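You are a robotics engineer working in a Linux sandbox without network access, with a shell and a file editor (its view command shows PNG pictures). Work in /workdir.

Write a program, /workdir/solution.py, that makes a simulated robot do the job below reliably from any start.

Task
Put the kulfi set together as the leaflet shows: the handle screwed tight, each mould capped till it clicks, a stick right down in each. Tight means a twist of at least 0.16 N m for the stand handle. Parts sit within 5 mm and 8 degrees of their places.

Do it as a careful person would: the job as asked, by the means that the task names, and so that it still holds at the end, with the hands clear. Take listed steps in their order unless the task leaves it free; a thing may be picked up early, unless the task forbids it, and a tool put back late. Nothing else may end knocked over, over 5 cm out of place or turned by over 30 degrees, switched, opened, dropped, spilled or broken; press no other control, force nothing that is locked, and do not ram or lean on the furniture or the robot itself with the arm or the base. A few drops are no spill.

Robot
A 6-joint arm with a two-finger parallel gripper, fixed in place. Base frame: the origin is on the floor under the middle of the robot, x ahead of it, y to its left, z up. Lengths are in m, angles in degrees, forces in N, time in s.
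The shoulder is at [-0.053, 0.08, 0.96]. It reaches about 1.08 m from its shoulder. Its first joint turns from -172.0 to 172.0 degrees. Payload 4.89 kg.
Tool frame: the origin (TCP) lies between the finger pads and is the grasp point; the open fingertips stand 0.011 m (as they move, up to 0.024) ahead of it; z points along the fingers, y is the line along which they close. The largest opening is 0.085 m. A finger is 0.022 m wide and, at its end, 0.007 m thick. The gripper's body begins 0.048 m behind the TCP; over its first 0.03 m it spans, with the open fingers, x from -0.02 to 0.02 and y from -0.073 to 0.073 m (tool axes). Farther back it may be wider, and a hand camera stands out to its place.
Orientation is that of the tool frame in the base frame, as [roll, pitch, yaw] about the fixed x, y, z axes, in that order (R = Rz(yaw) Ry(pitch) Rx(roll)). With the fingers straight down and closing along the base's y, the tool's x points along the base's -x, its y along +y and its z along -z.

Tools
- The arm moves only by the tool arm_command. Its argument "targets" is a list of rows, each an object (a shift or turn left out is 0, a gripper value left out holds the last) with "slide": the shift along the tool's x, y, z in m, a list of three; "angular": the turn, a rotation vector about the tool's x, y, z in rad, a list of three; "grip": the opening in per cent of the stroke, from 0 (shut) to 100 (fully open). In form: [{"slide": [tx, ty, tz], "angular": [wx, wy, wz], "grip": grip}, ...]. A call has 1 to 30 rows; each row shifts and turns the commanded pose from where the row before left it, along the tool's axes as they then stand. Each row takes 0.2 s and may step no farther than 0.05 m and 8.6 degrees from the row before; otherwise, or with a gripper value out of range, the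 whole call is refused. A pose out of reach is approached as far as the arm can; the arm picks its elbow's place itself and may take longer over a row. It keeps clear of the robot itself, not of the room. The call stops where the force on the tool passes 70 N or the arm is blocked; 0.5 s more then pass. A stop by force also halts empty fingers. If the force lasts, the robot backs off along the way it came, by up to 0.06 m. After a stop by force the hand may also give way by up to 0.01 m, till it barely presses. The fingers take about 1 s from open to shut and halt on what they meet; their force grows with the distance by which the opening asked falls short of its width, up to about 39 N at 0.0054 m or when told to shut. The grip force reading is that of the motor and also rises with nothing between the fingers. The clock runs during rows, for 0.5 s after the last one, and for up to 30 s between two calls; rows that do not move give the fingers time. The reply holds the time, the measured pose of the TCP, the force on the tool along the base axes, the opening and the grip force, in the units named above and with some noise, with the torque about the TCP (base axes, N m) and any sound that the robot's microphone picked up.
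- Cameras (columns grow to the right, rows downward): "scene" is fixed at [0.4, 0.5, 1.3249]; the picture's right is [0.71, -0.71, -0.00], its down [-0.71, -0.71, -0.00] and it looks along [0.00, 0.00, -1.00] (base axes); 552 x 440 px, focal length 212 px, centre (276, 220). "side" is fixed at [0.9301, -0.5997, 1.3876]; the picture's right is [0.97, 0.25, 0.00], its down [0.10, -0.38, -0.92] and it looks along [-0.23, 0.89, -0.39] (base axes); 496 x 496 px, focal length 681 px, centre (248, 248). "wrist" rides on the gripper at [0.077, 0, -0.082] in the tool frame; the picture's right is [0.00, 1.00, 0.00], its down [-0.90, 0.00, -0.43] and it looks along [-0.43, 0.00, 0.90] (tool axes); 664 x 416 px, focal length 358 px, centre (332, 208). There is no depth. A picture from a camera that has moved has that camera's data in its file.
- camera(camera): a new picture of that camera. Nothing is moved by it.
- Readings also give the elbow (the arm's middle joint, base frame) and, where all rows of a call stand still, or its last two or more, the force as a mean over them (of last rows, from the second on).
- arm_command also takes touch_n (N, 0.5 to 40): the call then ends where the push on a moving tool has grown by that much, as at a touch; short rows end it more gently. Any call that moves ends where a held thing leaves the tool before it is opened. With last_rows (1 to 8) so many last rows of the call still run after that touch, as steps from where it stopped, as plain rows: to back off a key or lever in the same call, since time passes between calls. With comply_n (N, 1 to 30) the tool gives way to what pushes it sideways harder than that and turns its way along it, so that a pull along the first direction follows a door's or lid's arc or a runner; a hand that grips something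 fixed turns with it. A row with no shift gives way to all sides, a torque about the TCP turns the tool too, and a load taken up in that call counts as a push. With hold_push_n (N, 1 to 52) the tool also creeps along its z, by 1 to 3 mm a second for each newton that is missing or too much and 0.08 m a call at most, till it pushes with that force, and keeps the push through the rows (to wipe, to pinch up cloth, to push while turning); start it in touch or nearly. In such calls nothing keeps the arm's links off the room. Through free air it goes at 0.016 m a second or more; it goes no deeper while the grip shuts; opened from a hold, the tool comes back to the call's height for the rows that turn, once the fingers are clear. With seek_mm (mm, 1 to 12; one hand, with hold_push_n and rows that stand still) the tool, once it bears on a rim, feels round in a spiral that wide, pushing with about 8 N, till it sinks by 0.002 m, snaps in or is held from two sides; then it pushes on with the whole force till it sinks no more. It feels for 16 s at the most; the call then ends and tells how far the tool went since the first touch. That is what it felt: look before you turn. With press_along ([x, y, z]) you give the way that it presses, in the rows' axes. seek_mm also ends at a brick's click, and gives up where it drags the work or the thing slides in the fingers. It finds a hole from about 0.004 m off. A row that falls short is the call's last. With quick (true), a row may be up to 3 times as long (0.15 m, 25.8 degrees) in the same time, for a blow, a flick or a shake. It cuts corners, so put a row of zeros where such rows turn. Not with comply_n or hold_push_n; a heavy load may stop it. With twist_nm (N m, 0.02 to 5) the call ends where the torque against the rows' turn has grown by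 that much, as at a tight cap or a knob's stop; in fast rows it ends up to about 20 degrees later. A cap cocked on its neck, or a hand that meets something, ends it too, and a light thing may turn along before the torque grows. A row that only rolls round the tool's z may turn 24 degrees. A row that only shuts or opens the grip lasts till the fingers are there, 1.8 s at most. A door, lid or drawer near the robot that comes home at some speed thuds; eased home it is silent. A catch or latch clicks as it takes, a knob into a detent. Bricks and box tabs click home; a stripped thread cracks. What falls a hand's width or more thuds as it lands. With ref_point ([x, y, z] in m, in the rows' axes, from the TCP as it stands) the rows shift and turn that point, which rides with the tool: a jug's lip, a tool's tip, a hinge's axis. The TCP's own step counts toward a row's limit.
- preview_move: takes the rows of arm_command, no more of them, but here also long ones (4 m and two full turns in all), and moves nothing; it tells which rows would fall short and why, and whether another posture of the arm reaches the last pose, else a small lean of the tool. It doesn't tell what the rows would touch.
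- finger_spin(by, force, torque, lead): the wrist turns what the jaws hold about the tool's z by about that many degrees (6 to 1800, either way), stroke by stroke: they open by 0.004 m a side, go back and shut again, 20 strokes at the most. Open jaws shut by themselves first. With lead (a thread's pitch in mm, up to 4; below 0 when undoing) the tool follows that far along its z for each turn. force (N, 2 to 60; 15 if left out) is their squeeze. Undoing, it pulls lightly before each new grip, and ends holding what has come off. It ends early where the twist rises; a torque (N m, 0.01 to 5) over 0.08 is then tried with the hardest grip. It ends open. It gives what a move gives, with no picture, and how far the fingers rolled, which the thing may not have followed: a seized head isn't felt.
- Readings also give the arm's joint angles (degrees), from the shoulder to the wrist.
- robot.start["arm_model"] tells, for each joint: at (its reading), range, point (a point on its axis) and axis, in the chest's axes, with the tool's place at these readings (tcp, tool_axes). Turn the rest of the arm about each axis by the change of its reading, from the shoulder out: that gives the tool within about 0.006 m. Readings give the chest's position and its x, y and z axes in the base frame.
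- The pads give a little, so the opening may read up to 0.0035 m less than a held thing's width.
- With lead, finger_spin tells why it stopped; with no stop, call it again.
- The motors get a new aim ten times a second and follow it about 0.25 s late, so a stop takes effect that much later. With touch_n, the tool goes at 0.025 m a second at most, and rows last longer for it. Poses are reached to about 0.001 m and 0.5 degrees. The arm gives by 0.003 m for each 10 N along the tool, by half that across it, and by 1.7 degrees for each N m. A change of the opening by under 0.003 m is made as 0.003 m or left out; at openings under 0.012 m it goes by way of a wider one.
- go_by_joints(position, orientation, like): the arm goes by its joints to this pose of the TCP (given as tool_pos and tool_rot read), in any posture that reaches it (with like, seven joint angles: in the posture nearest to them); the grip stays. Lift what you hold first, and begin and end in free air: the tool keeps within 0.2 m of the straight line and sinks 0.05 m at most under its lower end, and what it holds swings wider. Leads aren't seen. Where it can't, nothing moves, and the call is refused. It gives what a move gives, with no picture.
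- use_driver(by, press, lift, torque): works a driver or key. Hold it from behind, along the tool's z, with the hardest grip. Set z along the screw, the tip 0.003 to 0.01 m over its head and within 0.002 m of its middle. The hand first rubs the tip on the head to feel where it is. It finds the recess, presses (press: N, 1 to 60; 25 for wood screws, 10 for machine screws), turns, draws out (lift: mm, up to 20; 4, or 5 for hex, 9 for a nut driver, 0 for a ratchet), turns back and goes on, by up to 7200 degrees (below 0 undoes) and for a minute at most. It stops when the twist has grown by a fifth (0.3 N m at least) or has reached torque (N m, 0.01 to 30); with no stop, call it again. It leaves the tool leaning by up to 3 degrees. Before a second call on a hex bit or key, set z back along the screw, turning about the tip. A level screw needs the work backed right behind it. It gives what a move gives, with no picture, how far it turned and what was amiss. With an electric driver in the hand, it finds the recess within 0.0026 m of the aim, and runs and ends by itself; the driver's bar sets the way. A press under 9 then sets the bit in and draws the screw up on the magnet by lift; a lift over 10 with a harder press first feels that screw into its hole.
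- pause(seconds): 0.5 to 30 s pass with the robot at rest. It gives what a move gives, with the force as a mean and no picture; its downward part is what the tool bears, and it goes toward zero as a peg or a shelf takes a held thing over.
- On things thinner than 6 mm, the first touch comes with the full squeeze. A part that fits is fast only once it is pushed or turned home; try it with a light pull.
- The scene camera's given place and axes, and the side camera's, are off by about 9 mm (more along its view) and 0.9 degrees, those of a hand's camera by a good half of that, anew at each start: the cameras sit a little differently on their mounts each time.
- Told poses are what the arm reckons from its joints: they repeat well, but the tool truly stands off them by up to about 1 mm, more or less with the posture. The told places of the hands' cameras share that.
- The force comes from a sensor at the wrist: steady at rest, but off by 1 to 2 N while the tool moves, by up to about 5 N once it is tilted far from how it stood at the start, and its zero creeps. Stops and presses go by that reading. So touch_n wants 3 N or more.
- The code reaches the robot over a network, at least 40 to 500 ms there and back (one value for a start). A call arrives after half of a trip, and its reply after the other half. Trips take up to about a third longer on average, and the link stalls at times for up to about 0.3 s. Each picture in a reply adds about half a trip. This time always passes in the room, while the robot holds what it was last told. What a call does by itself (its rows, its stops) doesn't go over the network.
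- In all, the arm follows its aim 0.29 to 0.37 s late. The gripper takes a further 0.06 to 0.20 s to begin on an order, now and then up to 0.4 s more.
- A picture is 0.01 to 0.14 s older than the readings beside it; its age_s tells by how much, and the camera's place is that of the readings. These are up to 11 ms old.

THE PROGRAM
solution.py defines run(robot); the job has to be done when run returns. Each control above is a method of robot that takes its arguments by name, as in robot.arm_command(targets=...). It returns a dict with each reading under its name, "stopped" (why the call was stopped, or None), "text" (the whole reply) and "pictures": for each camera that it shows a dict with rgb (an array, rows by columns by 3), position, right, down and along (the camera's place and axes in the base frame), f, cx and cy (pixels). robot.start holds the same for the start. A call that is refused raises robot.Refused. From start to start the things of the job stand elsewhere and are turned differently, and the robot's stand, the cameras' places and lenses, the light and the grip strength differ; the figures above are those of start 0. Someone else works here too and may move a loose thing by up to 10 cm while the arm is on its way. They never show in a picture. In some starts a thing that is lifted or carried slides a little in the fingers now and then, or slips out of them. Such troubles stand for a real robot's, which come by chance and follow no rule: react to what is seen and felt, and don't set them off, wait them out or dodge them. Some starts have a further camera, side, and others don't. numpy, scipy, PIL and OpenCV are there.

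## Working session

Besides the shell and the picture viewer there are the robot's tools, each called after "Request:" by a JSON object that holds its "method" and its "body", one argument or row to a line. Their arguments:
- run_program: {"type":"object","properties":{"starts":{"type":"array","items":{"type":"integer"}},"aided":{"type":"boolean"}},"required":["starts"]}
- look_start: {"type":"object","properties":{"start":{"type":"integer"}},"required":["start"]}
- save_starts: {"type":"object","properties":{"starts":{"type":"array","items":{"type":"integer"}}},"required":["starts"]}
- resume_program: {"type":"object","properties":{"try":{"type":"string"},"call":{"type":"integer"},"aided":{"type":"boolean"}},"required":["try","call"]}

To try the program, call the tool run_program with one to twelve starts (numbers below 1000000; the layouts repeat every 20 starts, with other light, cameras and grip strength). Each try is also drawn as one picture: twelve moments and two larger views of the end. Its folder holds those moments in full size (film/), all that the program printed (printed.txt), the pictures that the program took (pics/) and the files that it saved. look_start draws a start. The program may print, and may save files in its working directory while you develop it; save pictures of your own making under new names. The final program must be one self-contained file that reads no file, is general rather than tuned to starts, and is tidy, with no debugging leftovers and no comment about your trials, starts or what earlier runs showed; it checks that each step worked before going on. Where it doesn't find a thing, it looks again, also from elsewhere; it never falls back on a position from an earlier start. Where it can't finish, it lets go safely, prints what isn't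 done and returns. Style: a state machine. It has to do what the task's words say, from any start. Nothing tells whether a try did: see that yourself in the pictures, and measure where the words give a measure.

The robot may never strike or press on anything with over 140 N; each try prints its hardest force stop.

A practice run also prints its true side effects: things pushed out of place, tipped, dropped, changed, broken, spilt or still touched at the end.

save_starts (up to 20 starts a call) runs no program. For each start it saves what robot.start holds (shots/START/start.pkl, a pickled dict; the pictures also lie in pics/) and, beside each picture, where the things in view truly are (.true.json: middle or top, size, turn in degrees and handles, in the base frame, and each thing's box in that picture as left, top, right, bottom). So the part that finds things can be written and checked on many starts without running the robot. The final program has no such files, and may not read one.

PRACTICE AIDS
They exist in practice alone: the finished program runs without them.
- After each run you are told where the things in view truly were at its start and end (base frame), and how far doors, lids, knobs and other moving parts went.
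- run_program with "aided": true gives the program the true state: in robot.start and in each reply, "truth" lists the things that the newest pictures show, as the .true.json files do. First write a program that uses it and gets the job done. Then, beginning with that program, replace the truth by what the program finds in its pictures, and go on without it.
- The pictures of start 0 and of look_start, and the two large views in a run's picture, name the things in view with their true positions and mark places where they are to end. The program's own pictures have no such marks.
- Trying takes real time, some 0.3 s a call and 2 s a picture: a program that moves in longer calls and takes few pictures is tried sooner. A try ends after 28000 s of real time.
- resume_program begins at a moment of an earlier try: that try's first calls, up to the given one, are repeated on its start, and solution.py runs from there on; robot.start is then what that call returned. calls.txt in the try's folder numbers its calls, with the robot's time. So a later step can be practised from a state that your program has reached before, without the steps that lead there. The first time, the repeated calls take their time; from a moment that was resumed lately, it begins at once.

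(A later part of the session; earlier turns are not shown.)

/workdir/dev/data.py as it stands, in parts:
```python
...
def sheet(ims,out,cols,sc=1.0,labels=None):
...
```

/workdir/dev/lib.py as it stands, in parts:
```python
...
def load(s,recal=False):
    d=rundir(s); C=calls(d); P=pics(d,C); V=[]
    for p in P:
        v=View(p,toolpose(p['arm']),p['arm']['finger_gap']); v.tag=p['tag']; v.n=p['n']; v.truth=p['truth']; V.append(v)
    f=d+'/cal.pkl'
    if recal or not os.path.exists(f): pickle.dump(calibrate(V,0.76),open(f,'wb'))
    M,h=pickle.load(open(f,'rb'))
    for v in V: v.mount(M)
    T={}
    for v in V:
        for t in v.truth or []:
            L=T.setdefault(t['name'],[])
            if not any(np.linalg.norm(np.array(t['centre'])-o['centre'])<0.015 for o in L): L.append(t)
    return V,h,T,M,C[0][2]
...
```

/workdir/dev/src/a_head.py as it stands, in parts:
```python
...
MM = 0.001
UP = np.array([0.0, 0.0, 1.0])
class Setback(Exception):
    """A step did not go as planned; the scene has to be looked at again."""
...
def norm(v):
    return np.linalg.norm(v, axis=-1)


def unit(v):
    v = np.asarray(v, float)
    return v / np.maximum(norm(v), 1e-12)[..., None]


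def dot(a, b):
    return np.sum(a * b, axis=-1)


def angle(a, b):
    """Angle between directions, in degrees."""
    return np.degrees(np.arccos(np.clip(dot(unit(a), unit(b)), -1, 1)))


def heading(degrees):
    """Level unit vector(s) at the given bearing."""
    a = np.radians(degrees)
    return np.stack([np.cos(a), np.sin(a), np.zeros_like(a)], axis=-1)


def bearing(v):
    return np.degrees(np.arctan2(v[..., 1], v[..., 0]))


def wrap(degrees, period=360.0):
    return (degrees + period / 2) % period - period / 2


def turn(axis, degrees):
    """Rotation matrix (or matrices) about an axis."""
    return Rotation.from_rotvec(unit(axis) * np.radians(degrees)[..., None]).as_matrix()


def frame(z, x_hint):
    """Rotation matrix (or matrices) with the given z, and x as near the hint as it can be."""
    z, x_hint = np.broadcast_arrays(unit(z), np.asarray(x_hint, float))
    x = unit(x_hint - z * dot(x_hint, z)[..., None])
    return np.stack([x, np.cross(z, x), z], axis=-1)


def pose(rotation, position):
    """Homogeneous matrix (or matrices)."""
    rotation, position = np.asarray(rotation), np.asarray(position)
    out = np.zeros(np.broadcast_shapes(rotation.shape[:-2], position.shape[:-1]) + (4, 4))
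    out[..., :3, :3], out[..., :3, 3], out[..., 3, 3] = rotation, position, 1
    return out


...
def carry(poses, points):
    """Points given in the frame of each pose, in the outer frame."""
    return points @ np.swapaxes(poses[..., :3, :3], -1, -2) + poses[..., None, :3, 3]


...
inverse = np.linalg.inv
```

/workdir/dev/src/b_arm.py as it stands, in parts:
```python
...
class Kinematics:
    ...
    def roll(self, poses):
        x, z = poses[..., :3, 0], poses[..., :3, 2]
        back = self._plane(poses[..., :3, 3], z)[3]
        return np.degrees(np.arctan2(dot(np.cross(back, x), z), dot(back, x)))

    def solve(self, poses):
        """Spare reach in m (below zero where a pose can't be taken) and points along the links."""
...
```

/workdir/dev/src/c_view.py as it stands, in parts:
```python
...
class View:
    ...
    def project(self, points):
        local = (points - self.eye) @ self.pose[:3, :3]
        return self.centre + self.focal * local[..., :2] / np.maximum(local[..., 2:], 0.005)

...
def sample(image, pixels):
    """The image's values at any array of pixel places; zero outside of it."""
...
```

View /workdir/v/s.png

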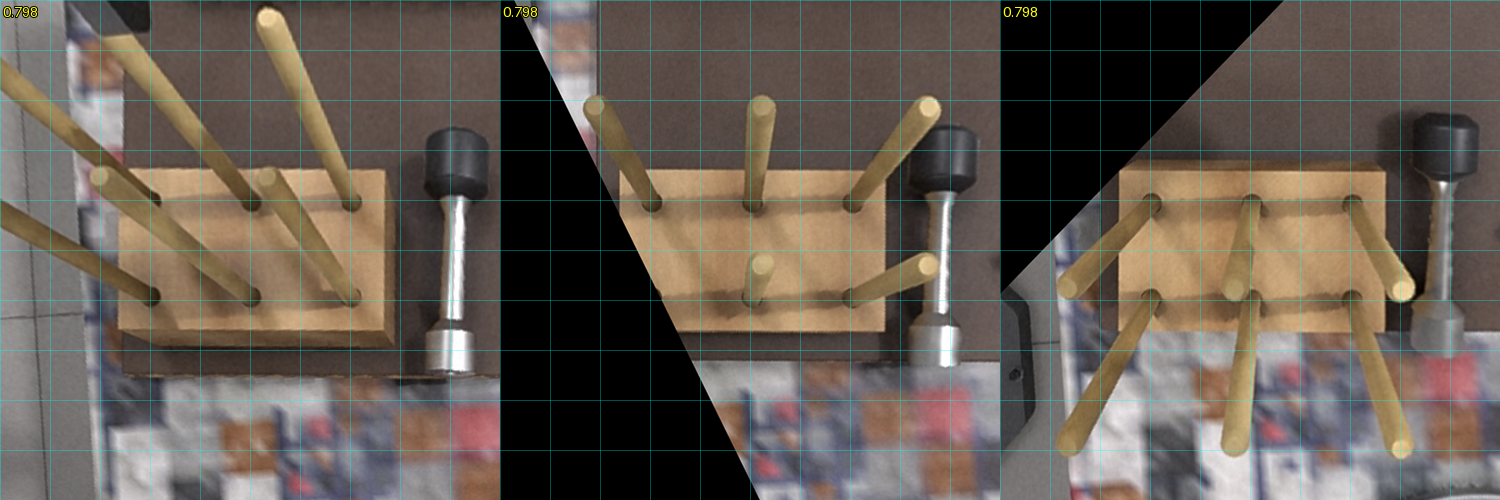

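```bash
cd /workdir/dev; cat > t3.py <<'E'
from lib import *
np.set_printoptions(suppress=True,linewidth=200)
def hsv(c): 
    return cv2.cvtColor(np.array(c,np.float32).reshape(-1,1,3)/255,cv2.COLOR_RGB2HSV).reshape(-1,3)*[1,100,100]
A={}
for s in range(100,120):
    V,h,T,M,st=load(s)
    S=np.array([t['centre'] for t in T['bamboo stick']]); 
    pts={'cap':np.array(T['mould cap'][0]['centre'])+0.017*heading(np.arange(0,360,45.)),
     'plate':np.array(T['mould plate'][0]['centre'])+0.033*heading(np.arange(0,360,45.))-[0,0,.004],
     'sticktop':S+[0,0,.0625],'stickside':S+[0,0,.04],'block':((S[:,None]+S[None])/2).reshape(-1,3)[[4,11,9,18]]*[1,1,0]+[0,0,.798],
     'stand':np.array(T['kulfi stand'][0]['centre'])+0.06*heading(np.arange(0,360,45.))-[0,0,.029]}
    row=[]
    for k,X in pts.items():
        c=[]
        for v in V:
            uv=v.project(X); ok=(uv[:,0]>5)&(uv[:,0]<659)&(uv[:,1]>5)&(uv[:,1]<260)
            c+=list(sample(v.rgb,uv)[ok])
        H=hsv(c); A.setdefault(k,[]).append(H); row.append(k[:7]+str(np.median(H,0).round().astype(int)))
    print(s,*row,np.round(np.mean([v.rgb[:260].mean((0,1)) for v in V[:10]],0)))
for k in A: print(k,np.percentile(np.concatenate(A[k]),[2,10,50,90,98],axis=0).T.round())
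E
python t3.py
```

```text
100 cap[110  45  55] plate[25 70 86] stickto[39 38 88] sticksi[37 46 55] block[32 42 71] stand[20  2 70] [133. 123. 117.]
101 cap[107  47  53] plate[26 73 85] stickto[40 38 89] sticksi[38 49 52] block[33 45 71] stand[38  5 69] [131. 120. 112.]
102 cap[115  48  43] plate[26 69 69] stickto[43 33 75] sticksi[41 44 42] block[36 37 61] stand[200   6  66] [107. 105. 104.]
103 cap[104  48  47] plate[25 75 75] stickto[39 43 80] sticksi[38 53 44] block[33 48 64] stand[40  9 62] [116. 105.  95.]
104 cap[110  46  49] plate[25 67 81] stickto[41 40 72] sticksi[39 48 45] block[35 44 65] stand[72  3 63] [124. 115. 106.]
105 cap[112  45  40] plate[25 72 61] stickto[40 37 64] sticksi[38 47 38] block[33 43 53] stand[210   1  53] [97. 91. 89.]
106 cap[118  43  56] plate[26 63 81] stickto[44 29 83] sticksi[43 41 55] block[37 37 70] stand[201   8  70] [129. 127. 127.]
107 cap[112  43  49] plate[24 67 79] stickto[40 36 79] sticksi[38 45 53] block[33 44 69] stand[223   2  65] [122. 114. 110.]
108 cap[106  46  50] plate[25 74 77] stickto[39 43 80] sticksi[37 50 47] block[33 46 68] stand[40  7 69] [117. 107.  99.]
109 cap[112  45  47] plate[26 71 67] stickto[43 36 72] sticksi[40 47 44] block[36 42 59] stand[140   2  55] [104. 100.  93.]
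110 cap[112  44  53] plate[25 70 77] stickto[39 35 77] sticksi[37 46 47] block[32 41 66] stand[240   2  65] [123. 115. 112.]
111 cap[109  49  44] plate[25 68 72] stickto[42 41 69] sticksi[40 47 42] block[35 46 58] stand[70  4 57] [112. 104.  95.]
112 cap[111  43  52] plate[24 71 79] stickto[37 37 84] sticksi[36 46 48] block[31 42 69] stand[300   2  71] [126. 116. 115.]
113 cap[115  42  58] plate[25 69 85] stickto[39 35 84] sticksi[38 46 54] block[32 39 71] stand[240   3  71] [136. 127. 126.]
114 cap[112  46  48] plate[25 68 75] stickto[42 38 71] sticksi[40 46 45] block[34 43 62] stand[140   2  61] [115. 109. 103.]
115 cap[114  47  53] plate[26 70 84] stickto[43 35 82] sticksi[41 43 54] block[36 39 72] stand[180   3  72] [131. 126. 122.]
116 cap[111  45  52] plate[24 65 85] stickto[38 40 74] sticksi[37 47 47] block[31 42 72] stand[320   2  68] [124. 114. 110.]
117 cap[111  45  47] plate[24 67 74] stickto[39 39 73] sticksi[38 48 45] block[33 43 61] stand[20  1 58] [112. 104.  99.]
118 cap[102  50  52] plate[24 74 81] stickto[38 45 77] sticksi[37 53 55] block[33 49 68] stand[36 12 67] [131. 116. 102.]
119 cap[108  50  42] plate[25 72 73] stickto[41 42 73] sticksi[39 50 46] block[35 47 63] stand[60  5 58] [111. 103.  93.]
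cap [[102. 105. 111. 115. 119.]
 [ 38.  41.  46.  50.  51.]
 [ 38.  43.  50.  57.  61.]]
plate [[22. 24. 25. 26. 27.]
 [56. 62. 70. 74. 76.]
 [62. 67. 78. 87. 91.]]
sticktop [[36. 37. 40. 43. 45.]
 [27. 32. 38. 44. 48.]
 [51. 59. 77. 90. 95.]]
stickside [[34. 36. 38. 42. 44.]
 [39. 42. 47. 53. 56.]
 [33. 39. 49. 62. 72.]]
block [[30. 31. 34. 37. 40.]
 [31. 36. 43. 50. 55.]
 [36. 47. 66. 76. 81.]]
stand [[  0.  30. 140. 285. 330.]
 [  1.   1.   3.   9.  13.]
 [ 45.  51.  65.  84.  94.]]
```

```bash
cd /workdir/dev; cat > t4.py <<'E'
from lib import *
# handle side-on close-ups, rectified along its axis
V,h,T,M,st=load(113)
c=np.array(T['stand handle'][0]['centre'])
S=np.array([t['centre'] for t in T['bamboo stick']]); u=np.linalg.svd(S-S.mean(0))[2]; ex=u[0]; ey=np.cross(UP,ex)
ims=[]
for v in [v for v in V if v.tag=='handle'][:3]:
    e=v.eye-c; w=unit(np.cross(e,ey)); 
    a=(np.arange(1200)+.5)/10-60; b=(np.arange(400)+.5)/10-20
    X=c+MM*(a[None,:,None]*ey+b[:,None,None]*w)
    im=Image.fromarray(cv2.remap(v.rgb,v.project(X).astype(np.float32),None,cv2.INTER_CUBIC)); d=ImageDraw.Draw(im,'RGBA')
    for k in range(0,121,10): d.line([k*10,0,k*10,400],fill=(0,255,255,70)); d.text((k*10+2,2),str(k-10),fill=(255,255,0))
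    for k in range(0,41,5): d.line([0,k*10,1200,k*10],fill=(0,255,255,50))
    d.text((5,380),'view angle along axis %.1f'%(90-angle(e,ey)),fill=(255,255,0))
    ims.append(im)
sheet(ims,'/workdir/v/s.png',1)
E
python t4.py
```

```text
(no output)
```

View /workdir/v/s.png

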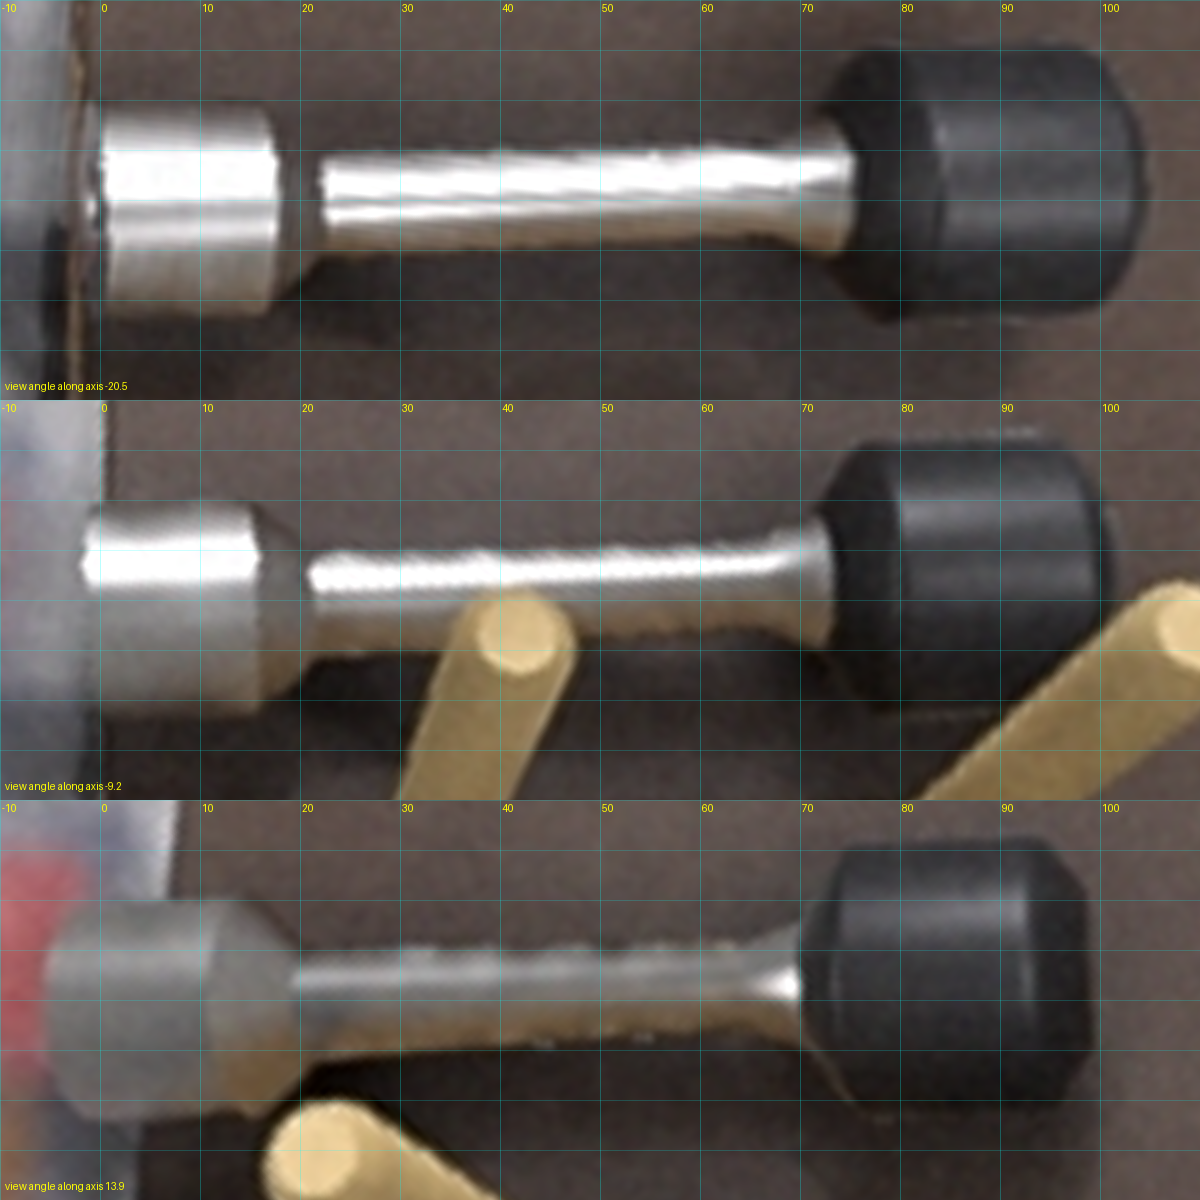

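```bash
cd /workdir/dev; cat > src/b_shapes.py <<'E'
# ---------------------------------------------------------------- shapes

def circle(height, radius, centre=(0, 0, 0)):
    """Points and tangents round a level circle."""
    around = np.linspace(0, 360, int(np.clip(radius * 3.5, 16, 120)), endpoint=False)
    return MM * (np.add(centre, [0, 0, height]) + radius * heading(around)), heading(around + 90)


def segment(a, b, count=5):
    a, b = np.asarray(a, float), np.asarray(b, float)
    t = (np.arange(count)[:, None] + 0.5) / count
    return MM * (a + t * (b - a)), np.tile(unit(b - a), (count, 1))


def hexagon(height, across, down=None):
    """Edges of a hexagon whose flats face x, and of the prism that reaches down from it."""
    corners = across / np.sqrt(3) * heading(np.arange(30, 390, 60)) + UP * height
    edges = [segment(a, b) for a, b in zip(corners, np.roll(corners, 1, 0))]
    return edges + [segment(a, a - UP * down) for a in corners if down]


class Kind:
    """A part's shape, round about its z with the origin in its foot, and the edges that it shows.

    The profile lists (height, radius) in mm. Curves and flanks are listed by the cue that shows
    them; a flank is the silhouette between two heights.
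    """

    def __init__(self, name, profile, curves, flanks=None, bores=(), period=None):
        self.name, self.period = name, period
        self.heights, self.radii = MM * np.array(profile, float).T
        self.length, self.width = self.heights[-1], 2 * self.radii.max()
        self.curves = {cue: [np.concatenate(c) for c in zip(*some)] for cue, some in curves.items()}
        self.flanks = flanks or {}
        self.bores = [(MM * np.asarray(centre), MM * radius) for centre, radius in bores]
        self.middle = UP * self.length / 2

    def radius(self, height):
        return np.interp(height, self.heights, self.radii, left=0, right=0)

    def contains(self, points, inset=0.0004):
        height = points[..., 2]
        inside = ((norm(points[..., :2]) < self.radius(height) - inset)
                  & (height > inset) & (height < self.length - inset))
        for centre, radius in self.bores:
            inside &= norm(points[..., :2] - centre[:2]) > radius + inset
        return inside

    def hides(self, points, eye):
        steps = np.geomspace(0.001, 0.15, 22)[:, None, None]
        return self.contains(points + steps * unit(eye - points)).any(0)

    def edges(self, eye):
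        """For each cue, the points and tangents of the edges seen from a place in this frame."""
        found = {cue: [curve] for cue, curve in self.curves.items()}
        for cue, flanks in self.flanks.items():
            for low, high in flanks:
                r0, r1 = self.radius(MM * np.array([low + 0.01, high - 0.01])) / MM
                graze = (r0 + (r1 - r0) * (eye[2] / MM - low) / (high - low)) * MM / norm(eye[:2])
                for side in (-1, 1) if abs(graze) < 0.9 else ():
                    out = heading(bearing(eye) + side * np.degrees(np.arccos(graze)))
                    found.setdefault(cue, []).append(segment(
                        r0 * out + low * UP, r1 * out + high * UP, int((high - low) / 2.5) + 1))
        for cue, some in found.items():
            points, tangents = (np.concatenate(c) for c in zip(*some))
            seen = ~self.hides(points, eye)
            yield cue, points[seen], tangents[seen]

    def skin(self, spacing):
        """Points all over the surface."""
        outline = np.column_stack([np.r_[0, self.radii, 0], np.r_[0, self.heights, self.length]])
        along = np.r_[0, np.cumsum(norm(np.diff(outline, axis=0)))]
        stations = np.union1d(np.arange(0, along[-1], spacing), along)
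        return np.concatenate([
            r * heading(np.linspace(0, 360, int(2 * np.pi * r / spacing) + 1, endpoint=False)) + z * UP
            for r, z in zip(*(np.interp(stations, along, c) for c in outline.T))])


HOLES = 66 * heading(np.arange(0, 360, 60))

STAND = Kind(
    "stand", [(0, 90), (7, 90), (7.01, 17), (10, 14), (42, 14), (42.01, 8.2), (57, 8.2), (59, 6.8),
              (59.01, 4), (73, 3.5)],
    {"any": [circle(7, 90), circle(42, 14), circle(73, 3.5), *hexagon(57, 16.4, 15),
             *hexagon(42, 16.4), *hexagon(59, 13.6)]},
    {"any": [(12, 42)]}, period=60)
PLATE = Kind(
    "plate", [(0, 91), (4, 91), (4.01, 16), (18, 16)],
    {"orange": [circle(z, r, centre) for z in (0, 4)
                for r, centre in [(91, (0, 0, 0))] + [(18.3, hole) for hole in HOLES]],
     "any": [circle(18, 16), *hexagon(18, 17.2)]},
    bores=[(hole, 18.3) for hole in HOLES], period=60)
HANDLE = Kind(
    "handle", [(0, 11), (16, 11), (22, 5), (66, 5), (72, 7), (78, 14), (96, 14), (100, 10)],
    {"any": [circle(0, 11), circle(16, 11), circle(22, 5), circle(72, 7), circle(78, 14),
             circle(96, 14), circle(100, 10)]},
    {"any": [(0, 16), (22, 66), (72, 78), (78, 96)]})
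MOULD = Kind(
    "mould", [(0, 13), (75, 21)],
    {"rim": [circle(75, 20.2)], "any": [circle(0, 13), circle(75, 21)]}, {"any": [(0, 75)]})
CAP = Kind(
    "cap", [(0, 24.5), (11, 24.5), (11.01, 8), (22, 8)],
    {"green": [circle(0, 24.5)], "any": [circle(11, 24.5), circle(22, 8), circle(22, 6)]},
    {"green": [(0, 11)]})
STICK = Kind(
    "stick", [(0, 3.5), (125, 3.5)],
    {"any": [circle(0, 3.5), circle(125, 3.5)]}, {"any": [(0, 125)]})


def fingertip(gap):
    """How far the fingertips stand ahead of the TCP at an opening."""
    return np.interp(gap, [0.016, 0.045, 0.060, 0.085], [0.0244, 0.0218, 0.019, 0.011])


def hand_slabs(gap):
    """The gripper as convex slabs in tool axes: an outline in y and z, and a range of x, in mm."""
    g, tip = gap / MM / 2, fingertip(gap) / MM
    knee = (np.interp(g, [0, 20, 42.5], [64, 69, 70]), np.interp(g, [0, 42.5], [-65, -90]))
    finger = [([(g, tip), (g + 8, tip), (g + 15, tip - 6), (g + 16, tip - 37), (g, tip - 37)], -11, 11),
              ([(g + 16, tip - 33), (g + 32, tip - 46), (knee[0], knee[1] + 4), (knee[0], knee[1] - 7),
                (38, -95), (g + 2, tip - 37)], -14, 14),
              ([(g + 2, tip - 38), (g + 14, tip - 38), (g + 14, tip - 50), (10, -78)], -20, 20)]
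    finger += [([(-y, z) for y, z in outline], x0, x1) for outline, x0, x1 in finger]
    body = [(42, -90, -48, -20, 20), (18, -125, -82, -58, -35), (18, -120, -76, 58, 98),
            (38, -170, -90, -22, 22), (22, -170, -90, -38, 60)]
    return finger + [([(-y, z0), (y, z0), (y, z1), (-y, z1)], x0, x1) for y, z0, z1, x0, x1 in body]


E
cat > src/c_view.py <<'E'
# ---------------------------------------------------------------- pictures

def ramp(value, low, high):
    return np.clip((value - low) / (high - low), 0, 1)


def sample(image, pixels):
    """The image's values at any array of pixel places; zero outside of it."""
    flat = np.asarray(pixels, np.float32).reshape(-1, 2)
    count = len(flat)
    flat = np.resize(flat, (count // 1024 + 1, 1024, 2))
    values = cv2.remap(image, flat, None, cv2.INTER_LINEAR)
    return values.reshape(-1, *image.shape[2:])[:count].reshape(pixels.shape[:-1] + image.shape[2:])


def tint(colour, name):
    """How much each pixel of a white-balanced picture has the named colour, from 0 to 1."""
    hue, saturation, value = cv2.split(cv2.cvtColor(colour, cv2.COLOR_RGB2HSV))
    if name == "black":
        return ramp(value, 0.65, 0.45) * ramp(saturation, 0.3, 0.18)
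    if name == "steel":
        return ramp(saturation, 0.25, 0.12)
    middle, spread, least, most = {"green": (115, 30, 0.3, 1), "orange": (24, 6, 0.56, 1),
                                   "bamboo": (42, 5, 0.28, 0.6)}[name]
    return (ramp(abs(hue - middle), 1.7 * spread, spread) * ramp(saturation, least - 0.08, least)
            * ramp(saturation, most + 0.08, most) * ramp(value, 0.15, 0.3))


def grain(colour, cue):
    """Edge strength at each pixel, as a vector at twice the angle of the edge's normal."""
    if cue == "rim":
        light = cv2.GaussianBlur(np.sqrt(colour.min(2)), (0, 0), 0.9)
        xx, yy, xy = (cv2.Sobel(light, -1, *order, scale=0.25) for order in ((2, 0), (0, 2), (1, 1)))
        return np.dstack([yy - xx, -2 * xy]) * (2.5 * (xx + yy < 0))[..., None]
    red, green, blue = cv2.split(colour)
    if cue == "green":
        layers = [2 * np.maximum(green - np.maximum(red, blue), 0)]
    elif cue == "orange":
        layers = [np.maximum(red - blue, 0)]
    else:
        layers = [np.sqrt(red + green + blue) * 0.8, red - green, (red + green) / 2 - blue]
    field = 0
    for layer in layers:
        layer = cv2.GaussianBlur(layer, (0, 0), 0.6)
        x, y = cv2.Sobel(layer, -1, 1, 0, scale=0.125), cv2.Sobel(layer, -1, 0, 1, scale=0.125)
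        field = field + np.dstack([x * x - y * y, 2 * x * y])
    return field / np.sqrt(norm(field) + 1e-9)[..., None]


def soften(strength):
    """Edge strength brought into -1 to 1, so that a faint edge counts nearly as much as a bold one."""
    return strength / (abs(strength) + 0.025)


def doubled(direction):
    x, y = direction[..., 0], direction[..., 1]
    return np.stack([x * x - y * y, 2 * x * y], -1).astype(np.float32)


class View:
    """A picture of the wrist camera with the place it was taken from."""

    def __init__(self, picture, tool, gap):
        self.rgb = np.ascontiguousarray(picture["rgb"][..., :3], np.uint8)
        self.grey = cv2.cvtColor(self.rgb, cv2.COLOR_RGB2GRAY)
        self.focal = picture["f"]
        self.centre = np.array([picture["cx"], picture["cy"]]) - 0.5
        axes = np.column_stack([picture["right"], picture["down"], picture["along"]])
        self.told = pose(Rotation.from_matrix(axes).as_matrix(), picture["position"])
        self.tool, self.gap = tool, gap
        self.mount(np.eye(4))

    def mount(self, correction):
        self.pose = self.told @ correction
        self.eye = self.pose[:3, 3]

    def develop(self, white):
        """Balances the colours and masks the fingers, once the camera is calibrated."""
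        self.colour = (self.rgb / white).astype(np.float32)
        self.grains = {}
        clear = np.zeros_like(self.grey)
        clear[2:-2, 2:-2] = 1
        for outline, *sides in hand_slabs(self.gap)[:7]:
            corners = MM * np.array([(x, y, z) for y, z in outline for x in sides])
            pixels = np.int32(self.project(carry(self.tool, corners)))
            cv2.fillConvexPoly(clear, cv2.convexHull(pixels), 0)
        self.clear = cv2.erode(clear, np.ones((7, 7))).astype(np.float32)

    def grain(self, cue):
        if cue not in self.grains:
            self.grains[cue] = grain(self.colour, cue) * self.clear[..., None]
        return self.grains[cue]

    def project(self, points):
        local = (points - self.eye) @ self.pose[:3, :3]
        return self.centre + self.focal * local[..., :2] / np.maximum(local[..., 2:], 0.005)

    def sees(self, points):
        return sample(self.clear, self.project(points)) > 0.99

    def on_level(self, pixels, height):
        flat = (pixels - self.centre) / self.focal
        rays = np.concatenate([flat, np.ones_like(flat[..., :1])], -1) @ self.pose[:3, :3].T
        return self.eye + rays * ((height - self.eye[2]) / np.minimum(rays[..., 2:], -0.05))


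def white_of(views):
    """The colour of middling grey in these pictures."""
    pixels = np.concatenate([view.rgb[:250:3, ::3].reshape(-1, 3) for view in views]).astype(float)
    pixels = pixels[(pixels.min(1) > 40) & (pixels.max(1) < 245)]
    white = pixels.mean(0)
    for _ in range(4):
        balanced = pixels / white
        white = pixels[np.ptp(balanced, axis=1) < 0.12 * balanced.mean(1)].mean(0)
    return white


def calibrate(views, height):
    """The wrist camera's true seat on its mount and the table's height, from the cloth's pattern."""
    sift, matcher = cv2.SIFT_create(900), cv2.BFMatcher()
    features = []
    for view in views:
        view.mount(np.eye(4))
        keys, descriptors = sift.detectAndCompute(view.grey, None)
        features.append((np.array([key.pt for key in keys]).reshape(-1, 2) - 0.25, descriptors))
    pairs = []
    for (a, (at_a, of_a)), (b, (at_b, of_b)) in itertools.combinations(zip(views, features), 2):
        if norm(a.eye - b.eye) > 0.45 or min(len(at_a), len(at_b)) < 20:
            continue
        found = np.array([(m.queryIdx, m.trainIdx) for m, n in matcher.knnMatch(of_a, of_b, k=2)
                          if m.distance < 0.8 * n.distance], int).reshape(-1, 2)
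        p, q = at_a[found[:, 0]], at_b[found[:, 1]]
        near = norm(a.on_level(p, height) - b.on_level(q, height)) < 0.06
        if near.sum() >= 15:
            flat = cv2.findHomography(p[near], q[near], cv2.RANSAC, 1.2)[1].ravel() > 0
            if flat.sum() >= 15:
                pairs.append((a, b, p[near][flat][:120], q[near][flat][:120]))
    if len(pairs) < 4:
        raise Setback("too little of the table was seen to calibrate the camera")

    def correction(x):
        return pose(Rotation.from_rotvec(x[3:6]).as_matrix(), x[:3])

    def misses(x):
        for view in views:
            view.mount(correction(x))
        return np.concatenate([(b.project(a.on_level(p, x[6])) - q).ravel() for a, b, p, q in pairs])

    best = least_squares(misses, [0, 0, 0, 0, 0, 0, height], loss="soft_l1", f_scale=0.4, x_scale=0.01)
    misses(best.x)
    return correction(best.x), best.x[6]


E
cat > src/d_fit.py <<'E'
# ---------------------------------------------------------------- fitting a shape to pictures

class EdgeFit:
    """Moves a part's shape until its edges lie on those in the pictures.

    The spread says how far it may shift (mm) along and turn (degrees) about the given axes.
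    """

    STEP = 0.5      # pixels between the samples across an edge

    def __init__(self, kind, views, spread, axes=np.eye(3), blockers=()):
        self.kind, self.views, self.axes, self.blockers = kind, views, axes, blockers
        self.spread = np.r_[MM * np.array(spread[:3]), np.radians(spread[3:])]
        self.random = np.random.default_rng(0)

    def moved(self, place, x):
        x = x * self.spread
        middle = carry(place, self.kind.middle[None])[0]
        rotation = Rotation.from_rotvec(self.axes @ x[3:]).as_matrix()
        return pose(rotation, middle - rotation @ middle + self.axes @ x[:3]) @ place

    def probe(self, place, scale):
        """For each edge point, its shift in pixels with each motion and the edge strength across it."""
        middle = carry(place, self.kind.middle[None])[0]
        lines = []
        for view in self.views:
            for cue, points, tangents in self.kind.edges(carry(inverse(place), view.eye[None])[0]):
                points, tangents = carry(place, points), tangents @ place[:3, :3].T
                keep = view.sees(points)
                for kind, other in self.blockers:
                    local = inverse(other)
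                    keep &= ~kind.hides(carry(local, points), carry(local, view.eye[None])[0])
                points, pixels = points[keep], view.project(points[keep])
                along = unit(view.project(points + 1e-4 * tangents[keep]) - pixels)
                normals = along[:, ::-1] * [-1, 1]
                motions = [*self.axes.T] + [np.cross(axis, points - middle) for axis in self.axes.T]
                shifts = np.stack([dot(view.project(points + 1e-4 * motion) - pixels, normals)
                                   for motion in motions], -1) * 1e4 * self.spread
                lines.append((view.grain(cue), pixels, normals, shifts))
        shifts = np.concatenate([line[3] for line in lines] or [np.zeros((0, 6))])
        if len(shifts) < 12:
            return None
        reach = min(70, 4 + 2.2 * scale * np.percentile(norm(shifts), 90))
        across = self.STEP * np.arange(-int(reach / self.STEP), int(reach / self.STEP) + 1)
        strength = np.concatenate([
            dot(sample(field, pixels[:, None] + across[:, None] * normals[:, None]),
                doubled(normals)[:, None]) for field, pixels, normals, _ in lines])
        return shifts, strength

    def search(self, shifts, strength, scale):
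        """The best motion, by ever narrower random draws on ever sharper edges."""
        thin = slice(None, None, len(shifts) // 700 + 1)
        shifts, strength = shifts[thin], soften(strength[thin])
        width = strength.shape[1]
        rows = np.arange(len(shifts)) * width
        sway = np.median(norm(shifts))
        best = np.zeros((1, 6))
        for count in (900, 400, 300, 200):
            blur = max(0.6, 0.22 * scale * sway) / self.STEP
            smooth = (ndimage.gaussian_filter1d(strength, blur, mode="constant")
                      - 0.7 * ndimage.gaussian_filter1d(strength, 3 * blur, mode="constant"))
            draws = np.concatenate([best, best[self.random.integers(len(best), size=count)]
                                    + scale * self.random.normal(size=(count, 6))])
            columns = np.clip(draws @ shifts.T / self.STEP + width / 2, 0, width - 1).astype(int)
            scores = smooth.ravel()[rows + columns].mean(1)
            best = draws[np.argsort(-scores * (1 - 0.01 * dot(draws, draws)))[:8]]
            scale *= 0.45
        return best[0]

    def polish(self, shifts, strength, total):
        """Least squares on the nearest strong edges; gives the motion and the share of edges found."""
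        left, centre, right = strength[:, :-2], strength[:, 1:-1], strength[:, 2:]
        weight = soften(centre) * ((centre > left) & (centre >= right) & (centre > 0))
        offset = self.STEP * (np.arange(centre.shape[1]) - centre.shape[1] // 2
                              + (right - left) / np.maximum(2 * (2 * centre - left - right), 1e-9))
        x = np.zeros(6)
        for tolerance in (1.4, 1.1, 0.8, 0.8):
            pull = weight * np.exp(-0.5 * ((offset - (shifts @ x)[:, None]) / tolerance) ** 2)
            chosen = np.arange(len(pull)), pull.argmax(1)
            trust, aim = pull[chosen], offset[chosen]
            weighted = shifts.T * trust ** 2
            x = np.linalg.solve(weighted @ shifts + 2 * np.eye(6), weighted @ aim - 2 * total)
        return x, trust.mean()

    def run(self, place):
        """The fitted pose and its score, from 0 to 1."""
        total, score = np.zeros(6), 0.0
        for scale, coarse in ((1, True), (0.25, True), (0, False), (0, False)):
            probed = self.probe(place, scale)
            if probed is None:
                return place, 0.0
            if coarse:
                x = self.search(*probed, scale)
            else:
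                x, score = self.polish(*probed, total)
            place, total = self.moved(place, x), total + x
        return place, score


E
python - <<'E'
s=open('/workdir/dev/lib.py').read()
s=s.replace("    for v in V: v.mount(M)\n","    W=white_of([v for v in V if v.tag.startswith('survey')])\n    for v in V: v.mount(M); v.develop(W)\n")
s+='''
def overlay(v,items,c=None,half=60,zoom=4):
    "crop round c with model edges drawn"
    uv=v.project(np.asarray(c)); hp=half*MM*v.focal/norm(v.eye-c); n=int(half*2*zoom); k=n/(2*hp)
    A=np.array([[k,0,n/2-k*uv[0]],[0,k,n/2-k*uv[1]]]); im=cv2.warpAffine(v.rgb,A,(n,n),flags=cv2.INTER_CUBIC)
    for kind,P in items:
        for cue,p,t in kind.edges(carry(inverse(P),v.eye[None])[0]):
            p=carry(P,p); p=p[v.sees(p)]
            for q in v.project(p)@A[:,:2].T+A[:,2]: cv2.circle(im,(int(q[0]*16),int(q[1]*16)),14,(255,0,255) if cue=='any' else (0,255,255),-1,cv2.LINE_AA,4)
    return im
def mid(kind,P): return carry(P,kind.middle[None])[0]
'''
open('/workdir/dev/lib.py','w').write(s)
E
cat > t5.py <<'E'
from lib import *
np.set_printoptions(suppress=True,linewidth=200,precision=1)
ims=[];rng=np.random.default_rng(1)
for s in range(100,120):
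    V,h,T,M,st=load(s); row=[]
    if s==100: sheet([(v.rgb*(0.4+0.6*v.clear[...,None])).astype(np.uint8) for v in V[6:8]],'/workdir/v/s2.png',2)
    for kind,name,tag,spread in((STAND,'kulfi stand','stand',(3,3,1,0,0,20)),(CAP,'mould cap','cap',(3,3,1,2,2,0)),(MOULD,'kulfi mould','mould',(3,3,1,0,0,0)),(STICK,'bamboo stick','handle',(3,3,1,1,1,0))):
        vs=[v for v in V if v.tag==tag]
        L=[t for t in T[name] if t['tilt']<5]
        if not L: continue
        t=min(L,key=lambda t:norm(vs[0].project(np.array(t['centre']))-[332,170]))
        c=np.array(t['centre'])+[0,0,.0005]*np.array(kind is not CAP)
        P=pose(turn(UP,np.array(t['yaw']+rng.uniform(-20,20))),c-kind.middle+[*rng.normal(size=2)*.002,0])
        t0=time.process_time(); F,sc=EdgeFit(kind,vs,spread).run(P); t0=time.process_time()-t0
        row.append(f"{kind.name} {(mid(kind,F)-c)*1000} s{sc:.2f} t{angle(F[:3,2],UP):.1f}"+(f" yaw {wrap(bearing(F[:3,0])-t['yaw'],60):.1f}" if kind.period else ''))
        if s in(101,104,113): ims.append(overlay(vs[0],[(kind,F)],c+UP*.015*(kind is STAND),25 if kind is STAND else 35 if kind is CAP else 50,8*25/(25 if kind is STAND else 35 if kind is CAP else 50)))
    print(s,' | '.join(row),round(t0,2))
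sheet(ims,'/workdir/v/s.png',4)
E
python t5.py
```

```text
100 stand [-0.7 -0.5 -2.2] s0.53 t0.0 yaw -0.5 | cap [-0.7 -0.5 -0.1] s0.71 t0.6 | mould [-0.8 -0.3 -0.2] s0.75 t0.0 | stick [-0.6 -0.2 -2. ] s0.47 t0.1 0.12
101 stand [ 0.5 -0.3 -2. ] s0.53 t0.0 yaw 0.2 | cap [-0.4 -0.4  0.6] s0.68 t0.6 | mould [-0.6 -0.6  0.1] s0.72 t0.0 | stick [-0.3 -0.4 -0.2] s0.45 t0.1 0.11
102 stand [-0.2  0.3 -1.5] s0.52 t0.0 yaw -0.8 | mould [-0.5  0.7 -0.5] s0.71 t0.0 | stick [ 0.3  0.3 -1.6] s0.47 t0.1 0.1
103 stand [ 0.7  0.1 -1.2] s0.55 t0.0 yaw 1.1 | cap [ 0.5 -0.3  0.5] s0.68 t1.1 | mould [ 0.6 -0.7  0.3] s0.69 t0.0 | stick [ 0.3  0.  -1. ] s0.46 t0.4 0.11
104 stand [-0.   0.7 -0.2] s0.50 t0.0 yaw 0.4 | cap [0.4 0.2 1.5] s0.68 t1.0 | mould [0.1 0.8 1.7] s0.72 t0.0 | stick [ 0.7  0.6 -0. ] s0.42 t0.3 0.13
105 stand [-0.2 -0.2 -1.8] s0.50 t0.0 yaw 0.2 | mould [0.1 0.1 0.7] s0.67 t0.0 | stick [-0.4 -0.1 -1.5] s0.46 t0.2 0.1
106 stand [ 0.5 -1.1 -3. ] s0.49 t0.0 yaw 0.9 | cap [-0.2 -0.7 -1.5] s0.68 t1.1 | mould [-0.5 -1.  -1.9] s0.68 t0.0 | stick [ 0.1 -0.3  0.2] s0.43 t0.1 0.09
107 stand [-0.4  0.7 -2.5] s0.54 t0.0 yaw -0.5 | mould [-0.3  0.4 -0.2] s0.70 t0.0 | stick [0.  0.3 0.2] s0.42 t0.3 0.11
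108 stand [ 0.3  0.4 -1.8] s0.56 t0.0 yaw -0.6 | cap [ 0.2  0.  -0.9] s0.75 t0.5 | mould [ 0.2  0.7 -0.6] s0.77 t0.0 | stick [-0.4  0.5  0.3] s0.52 t0.2 0.1
109 stand [-0.7  0.9 -1.3] s0.53 t0.0 yaw -0.2 | cap [-0.5  0.4  0.4] s0.69 t0.9 | mould [-0.4  0.5  0.4] s0.74 t0.0 | stick [-0.4  0.8 -1.4] s0.44 t0.2 0.1
110 stand [-0.5  0.4 -1.1] s0.48 t0.0 yaw -1.0 | cap [-1.   0.5  1. ] s0.64 t0.9 | mould [-0.5  0.3  0.5] s0.70 t0.0 | stick [-1.4  0.8 -1. ] s0.44 t0.3 0.11
111 stand [ 1.   0.  -0.7] s0.52 t0.0 yaw 0.1 | cap [0.3 0.3 1.4] s0.72 t0.5 | mould [ 0.7 -0.   1.4] s0.72 t0.0 | stick [ 0.5  0.8 -0.5] s0.52 t0.4 0.11
112 stand [ 0.2  0.  -1.6] s0.52 t0.0 yaw -0.6 | cap [0.  0.3 0.2] s0.75 t0.2 | mould [0.3 0.2 0.2] s0.77 t0.0 | stick [-0.2  0.3 -1.9] s0.51 t0.1 0.11
113 stand [ 1.5  0.1 -0.7] s0.51 t0.0 yaw 0.2 | cap [ 0.5 -0.5  1.1] s0.72 t0.7 | mould [0.7 0.1 0.8] s0.67 t0.0 | stick [ 1.  -0.1 -0.7] s0.49 t0.3 0.1
114 stand [ 0.4  0.8 -0.2] s0.47 t0.0 yaw 1.2 | cap [-0.3  0.4  1.8] s0.67 t1.0 | mould [-0.3  0.5  1.6] s0.68 t0.0 | stick [ 0.3  0.9 -0.2] s0.43 t0.3 0.1
115 stand [ 0.7  0.6 -0.2] s0.53 t0.0 yaw -0.4 | mould [ 0.4 -0.5  1.7] s0.76 t0.0 | stick [ 0.4  0.2 -0.3] s0.48 t0.2 0.14
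116 stand [0.6 0.1 0.7] s0.50 t0.0 yaw -1.0 | mould [-0.1 -0.   2.8] s0.65 t0.0 | stick [-0.5  1.   0.5] s0.46 t0.3 0.11
117 stand [-0.5  0.4 -0.7] s0.54 t0.0 yaw -0.7 | cap [-0.2  0.4  0.8] s0.73 t0.7 | mould [-0.4  0.4  0.5] s0.71 t0.0 | stick [-0.5  0.1 -0.6] s0.50 t0.0 0.1
118 stand [-0.1  1.  -1.7] s0.53 t0.0 yaw 0.8 | cap [-0.2  0.6 -0.2] s0.71 t0.9 | mould [-0.7  0.5 -0.2] s0.65 t0.0 | stick [-1.1  1.  -1.2] s0.50 t0.3 0.1
119 stand [ 0.3  0.5 -1.2] s0.53 t0.0 yaw 0.1 | mould [-0.1  0.3  0.1] s0.72 t0.0 | stick [ 0.6 -0.2 -1.3] s0.48 t0.2 0.1
```

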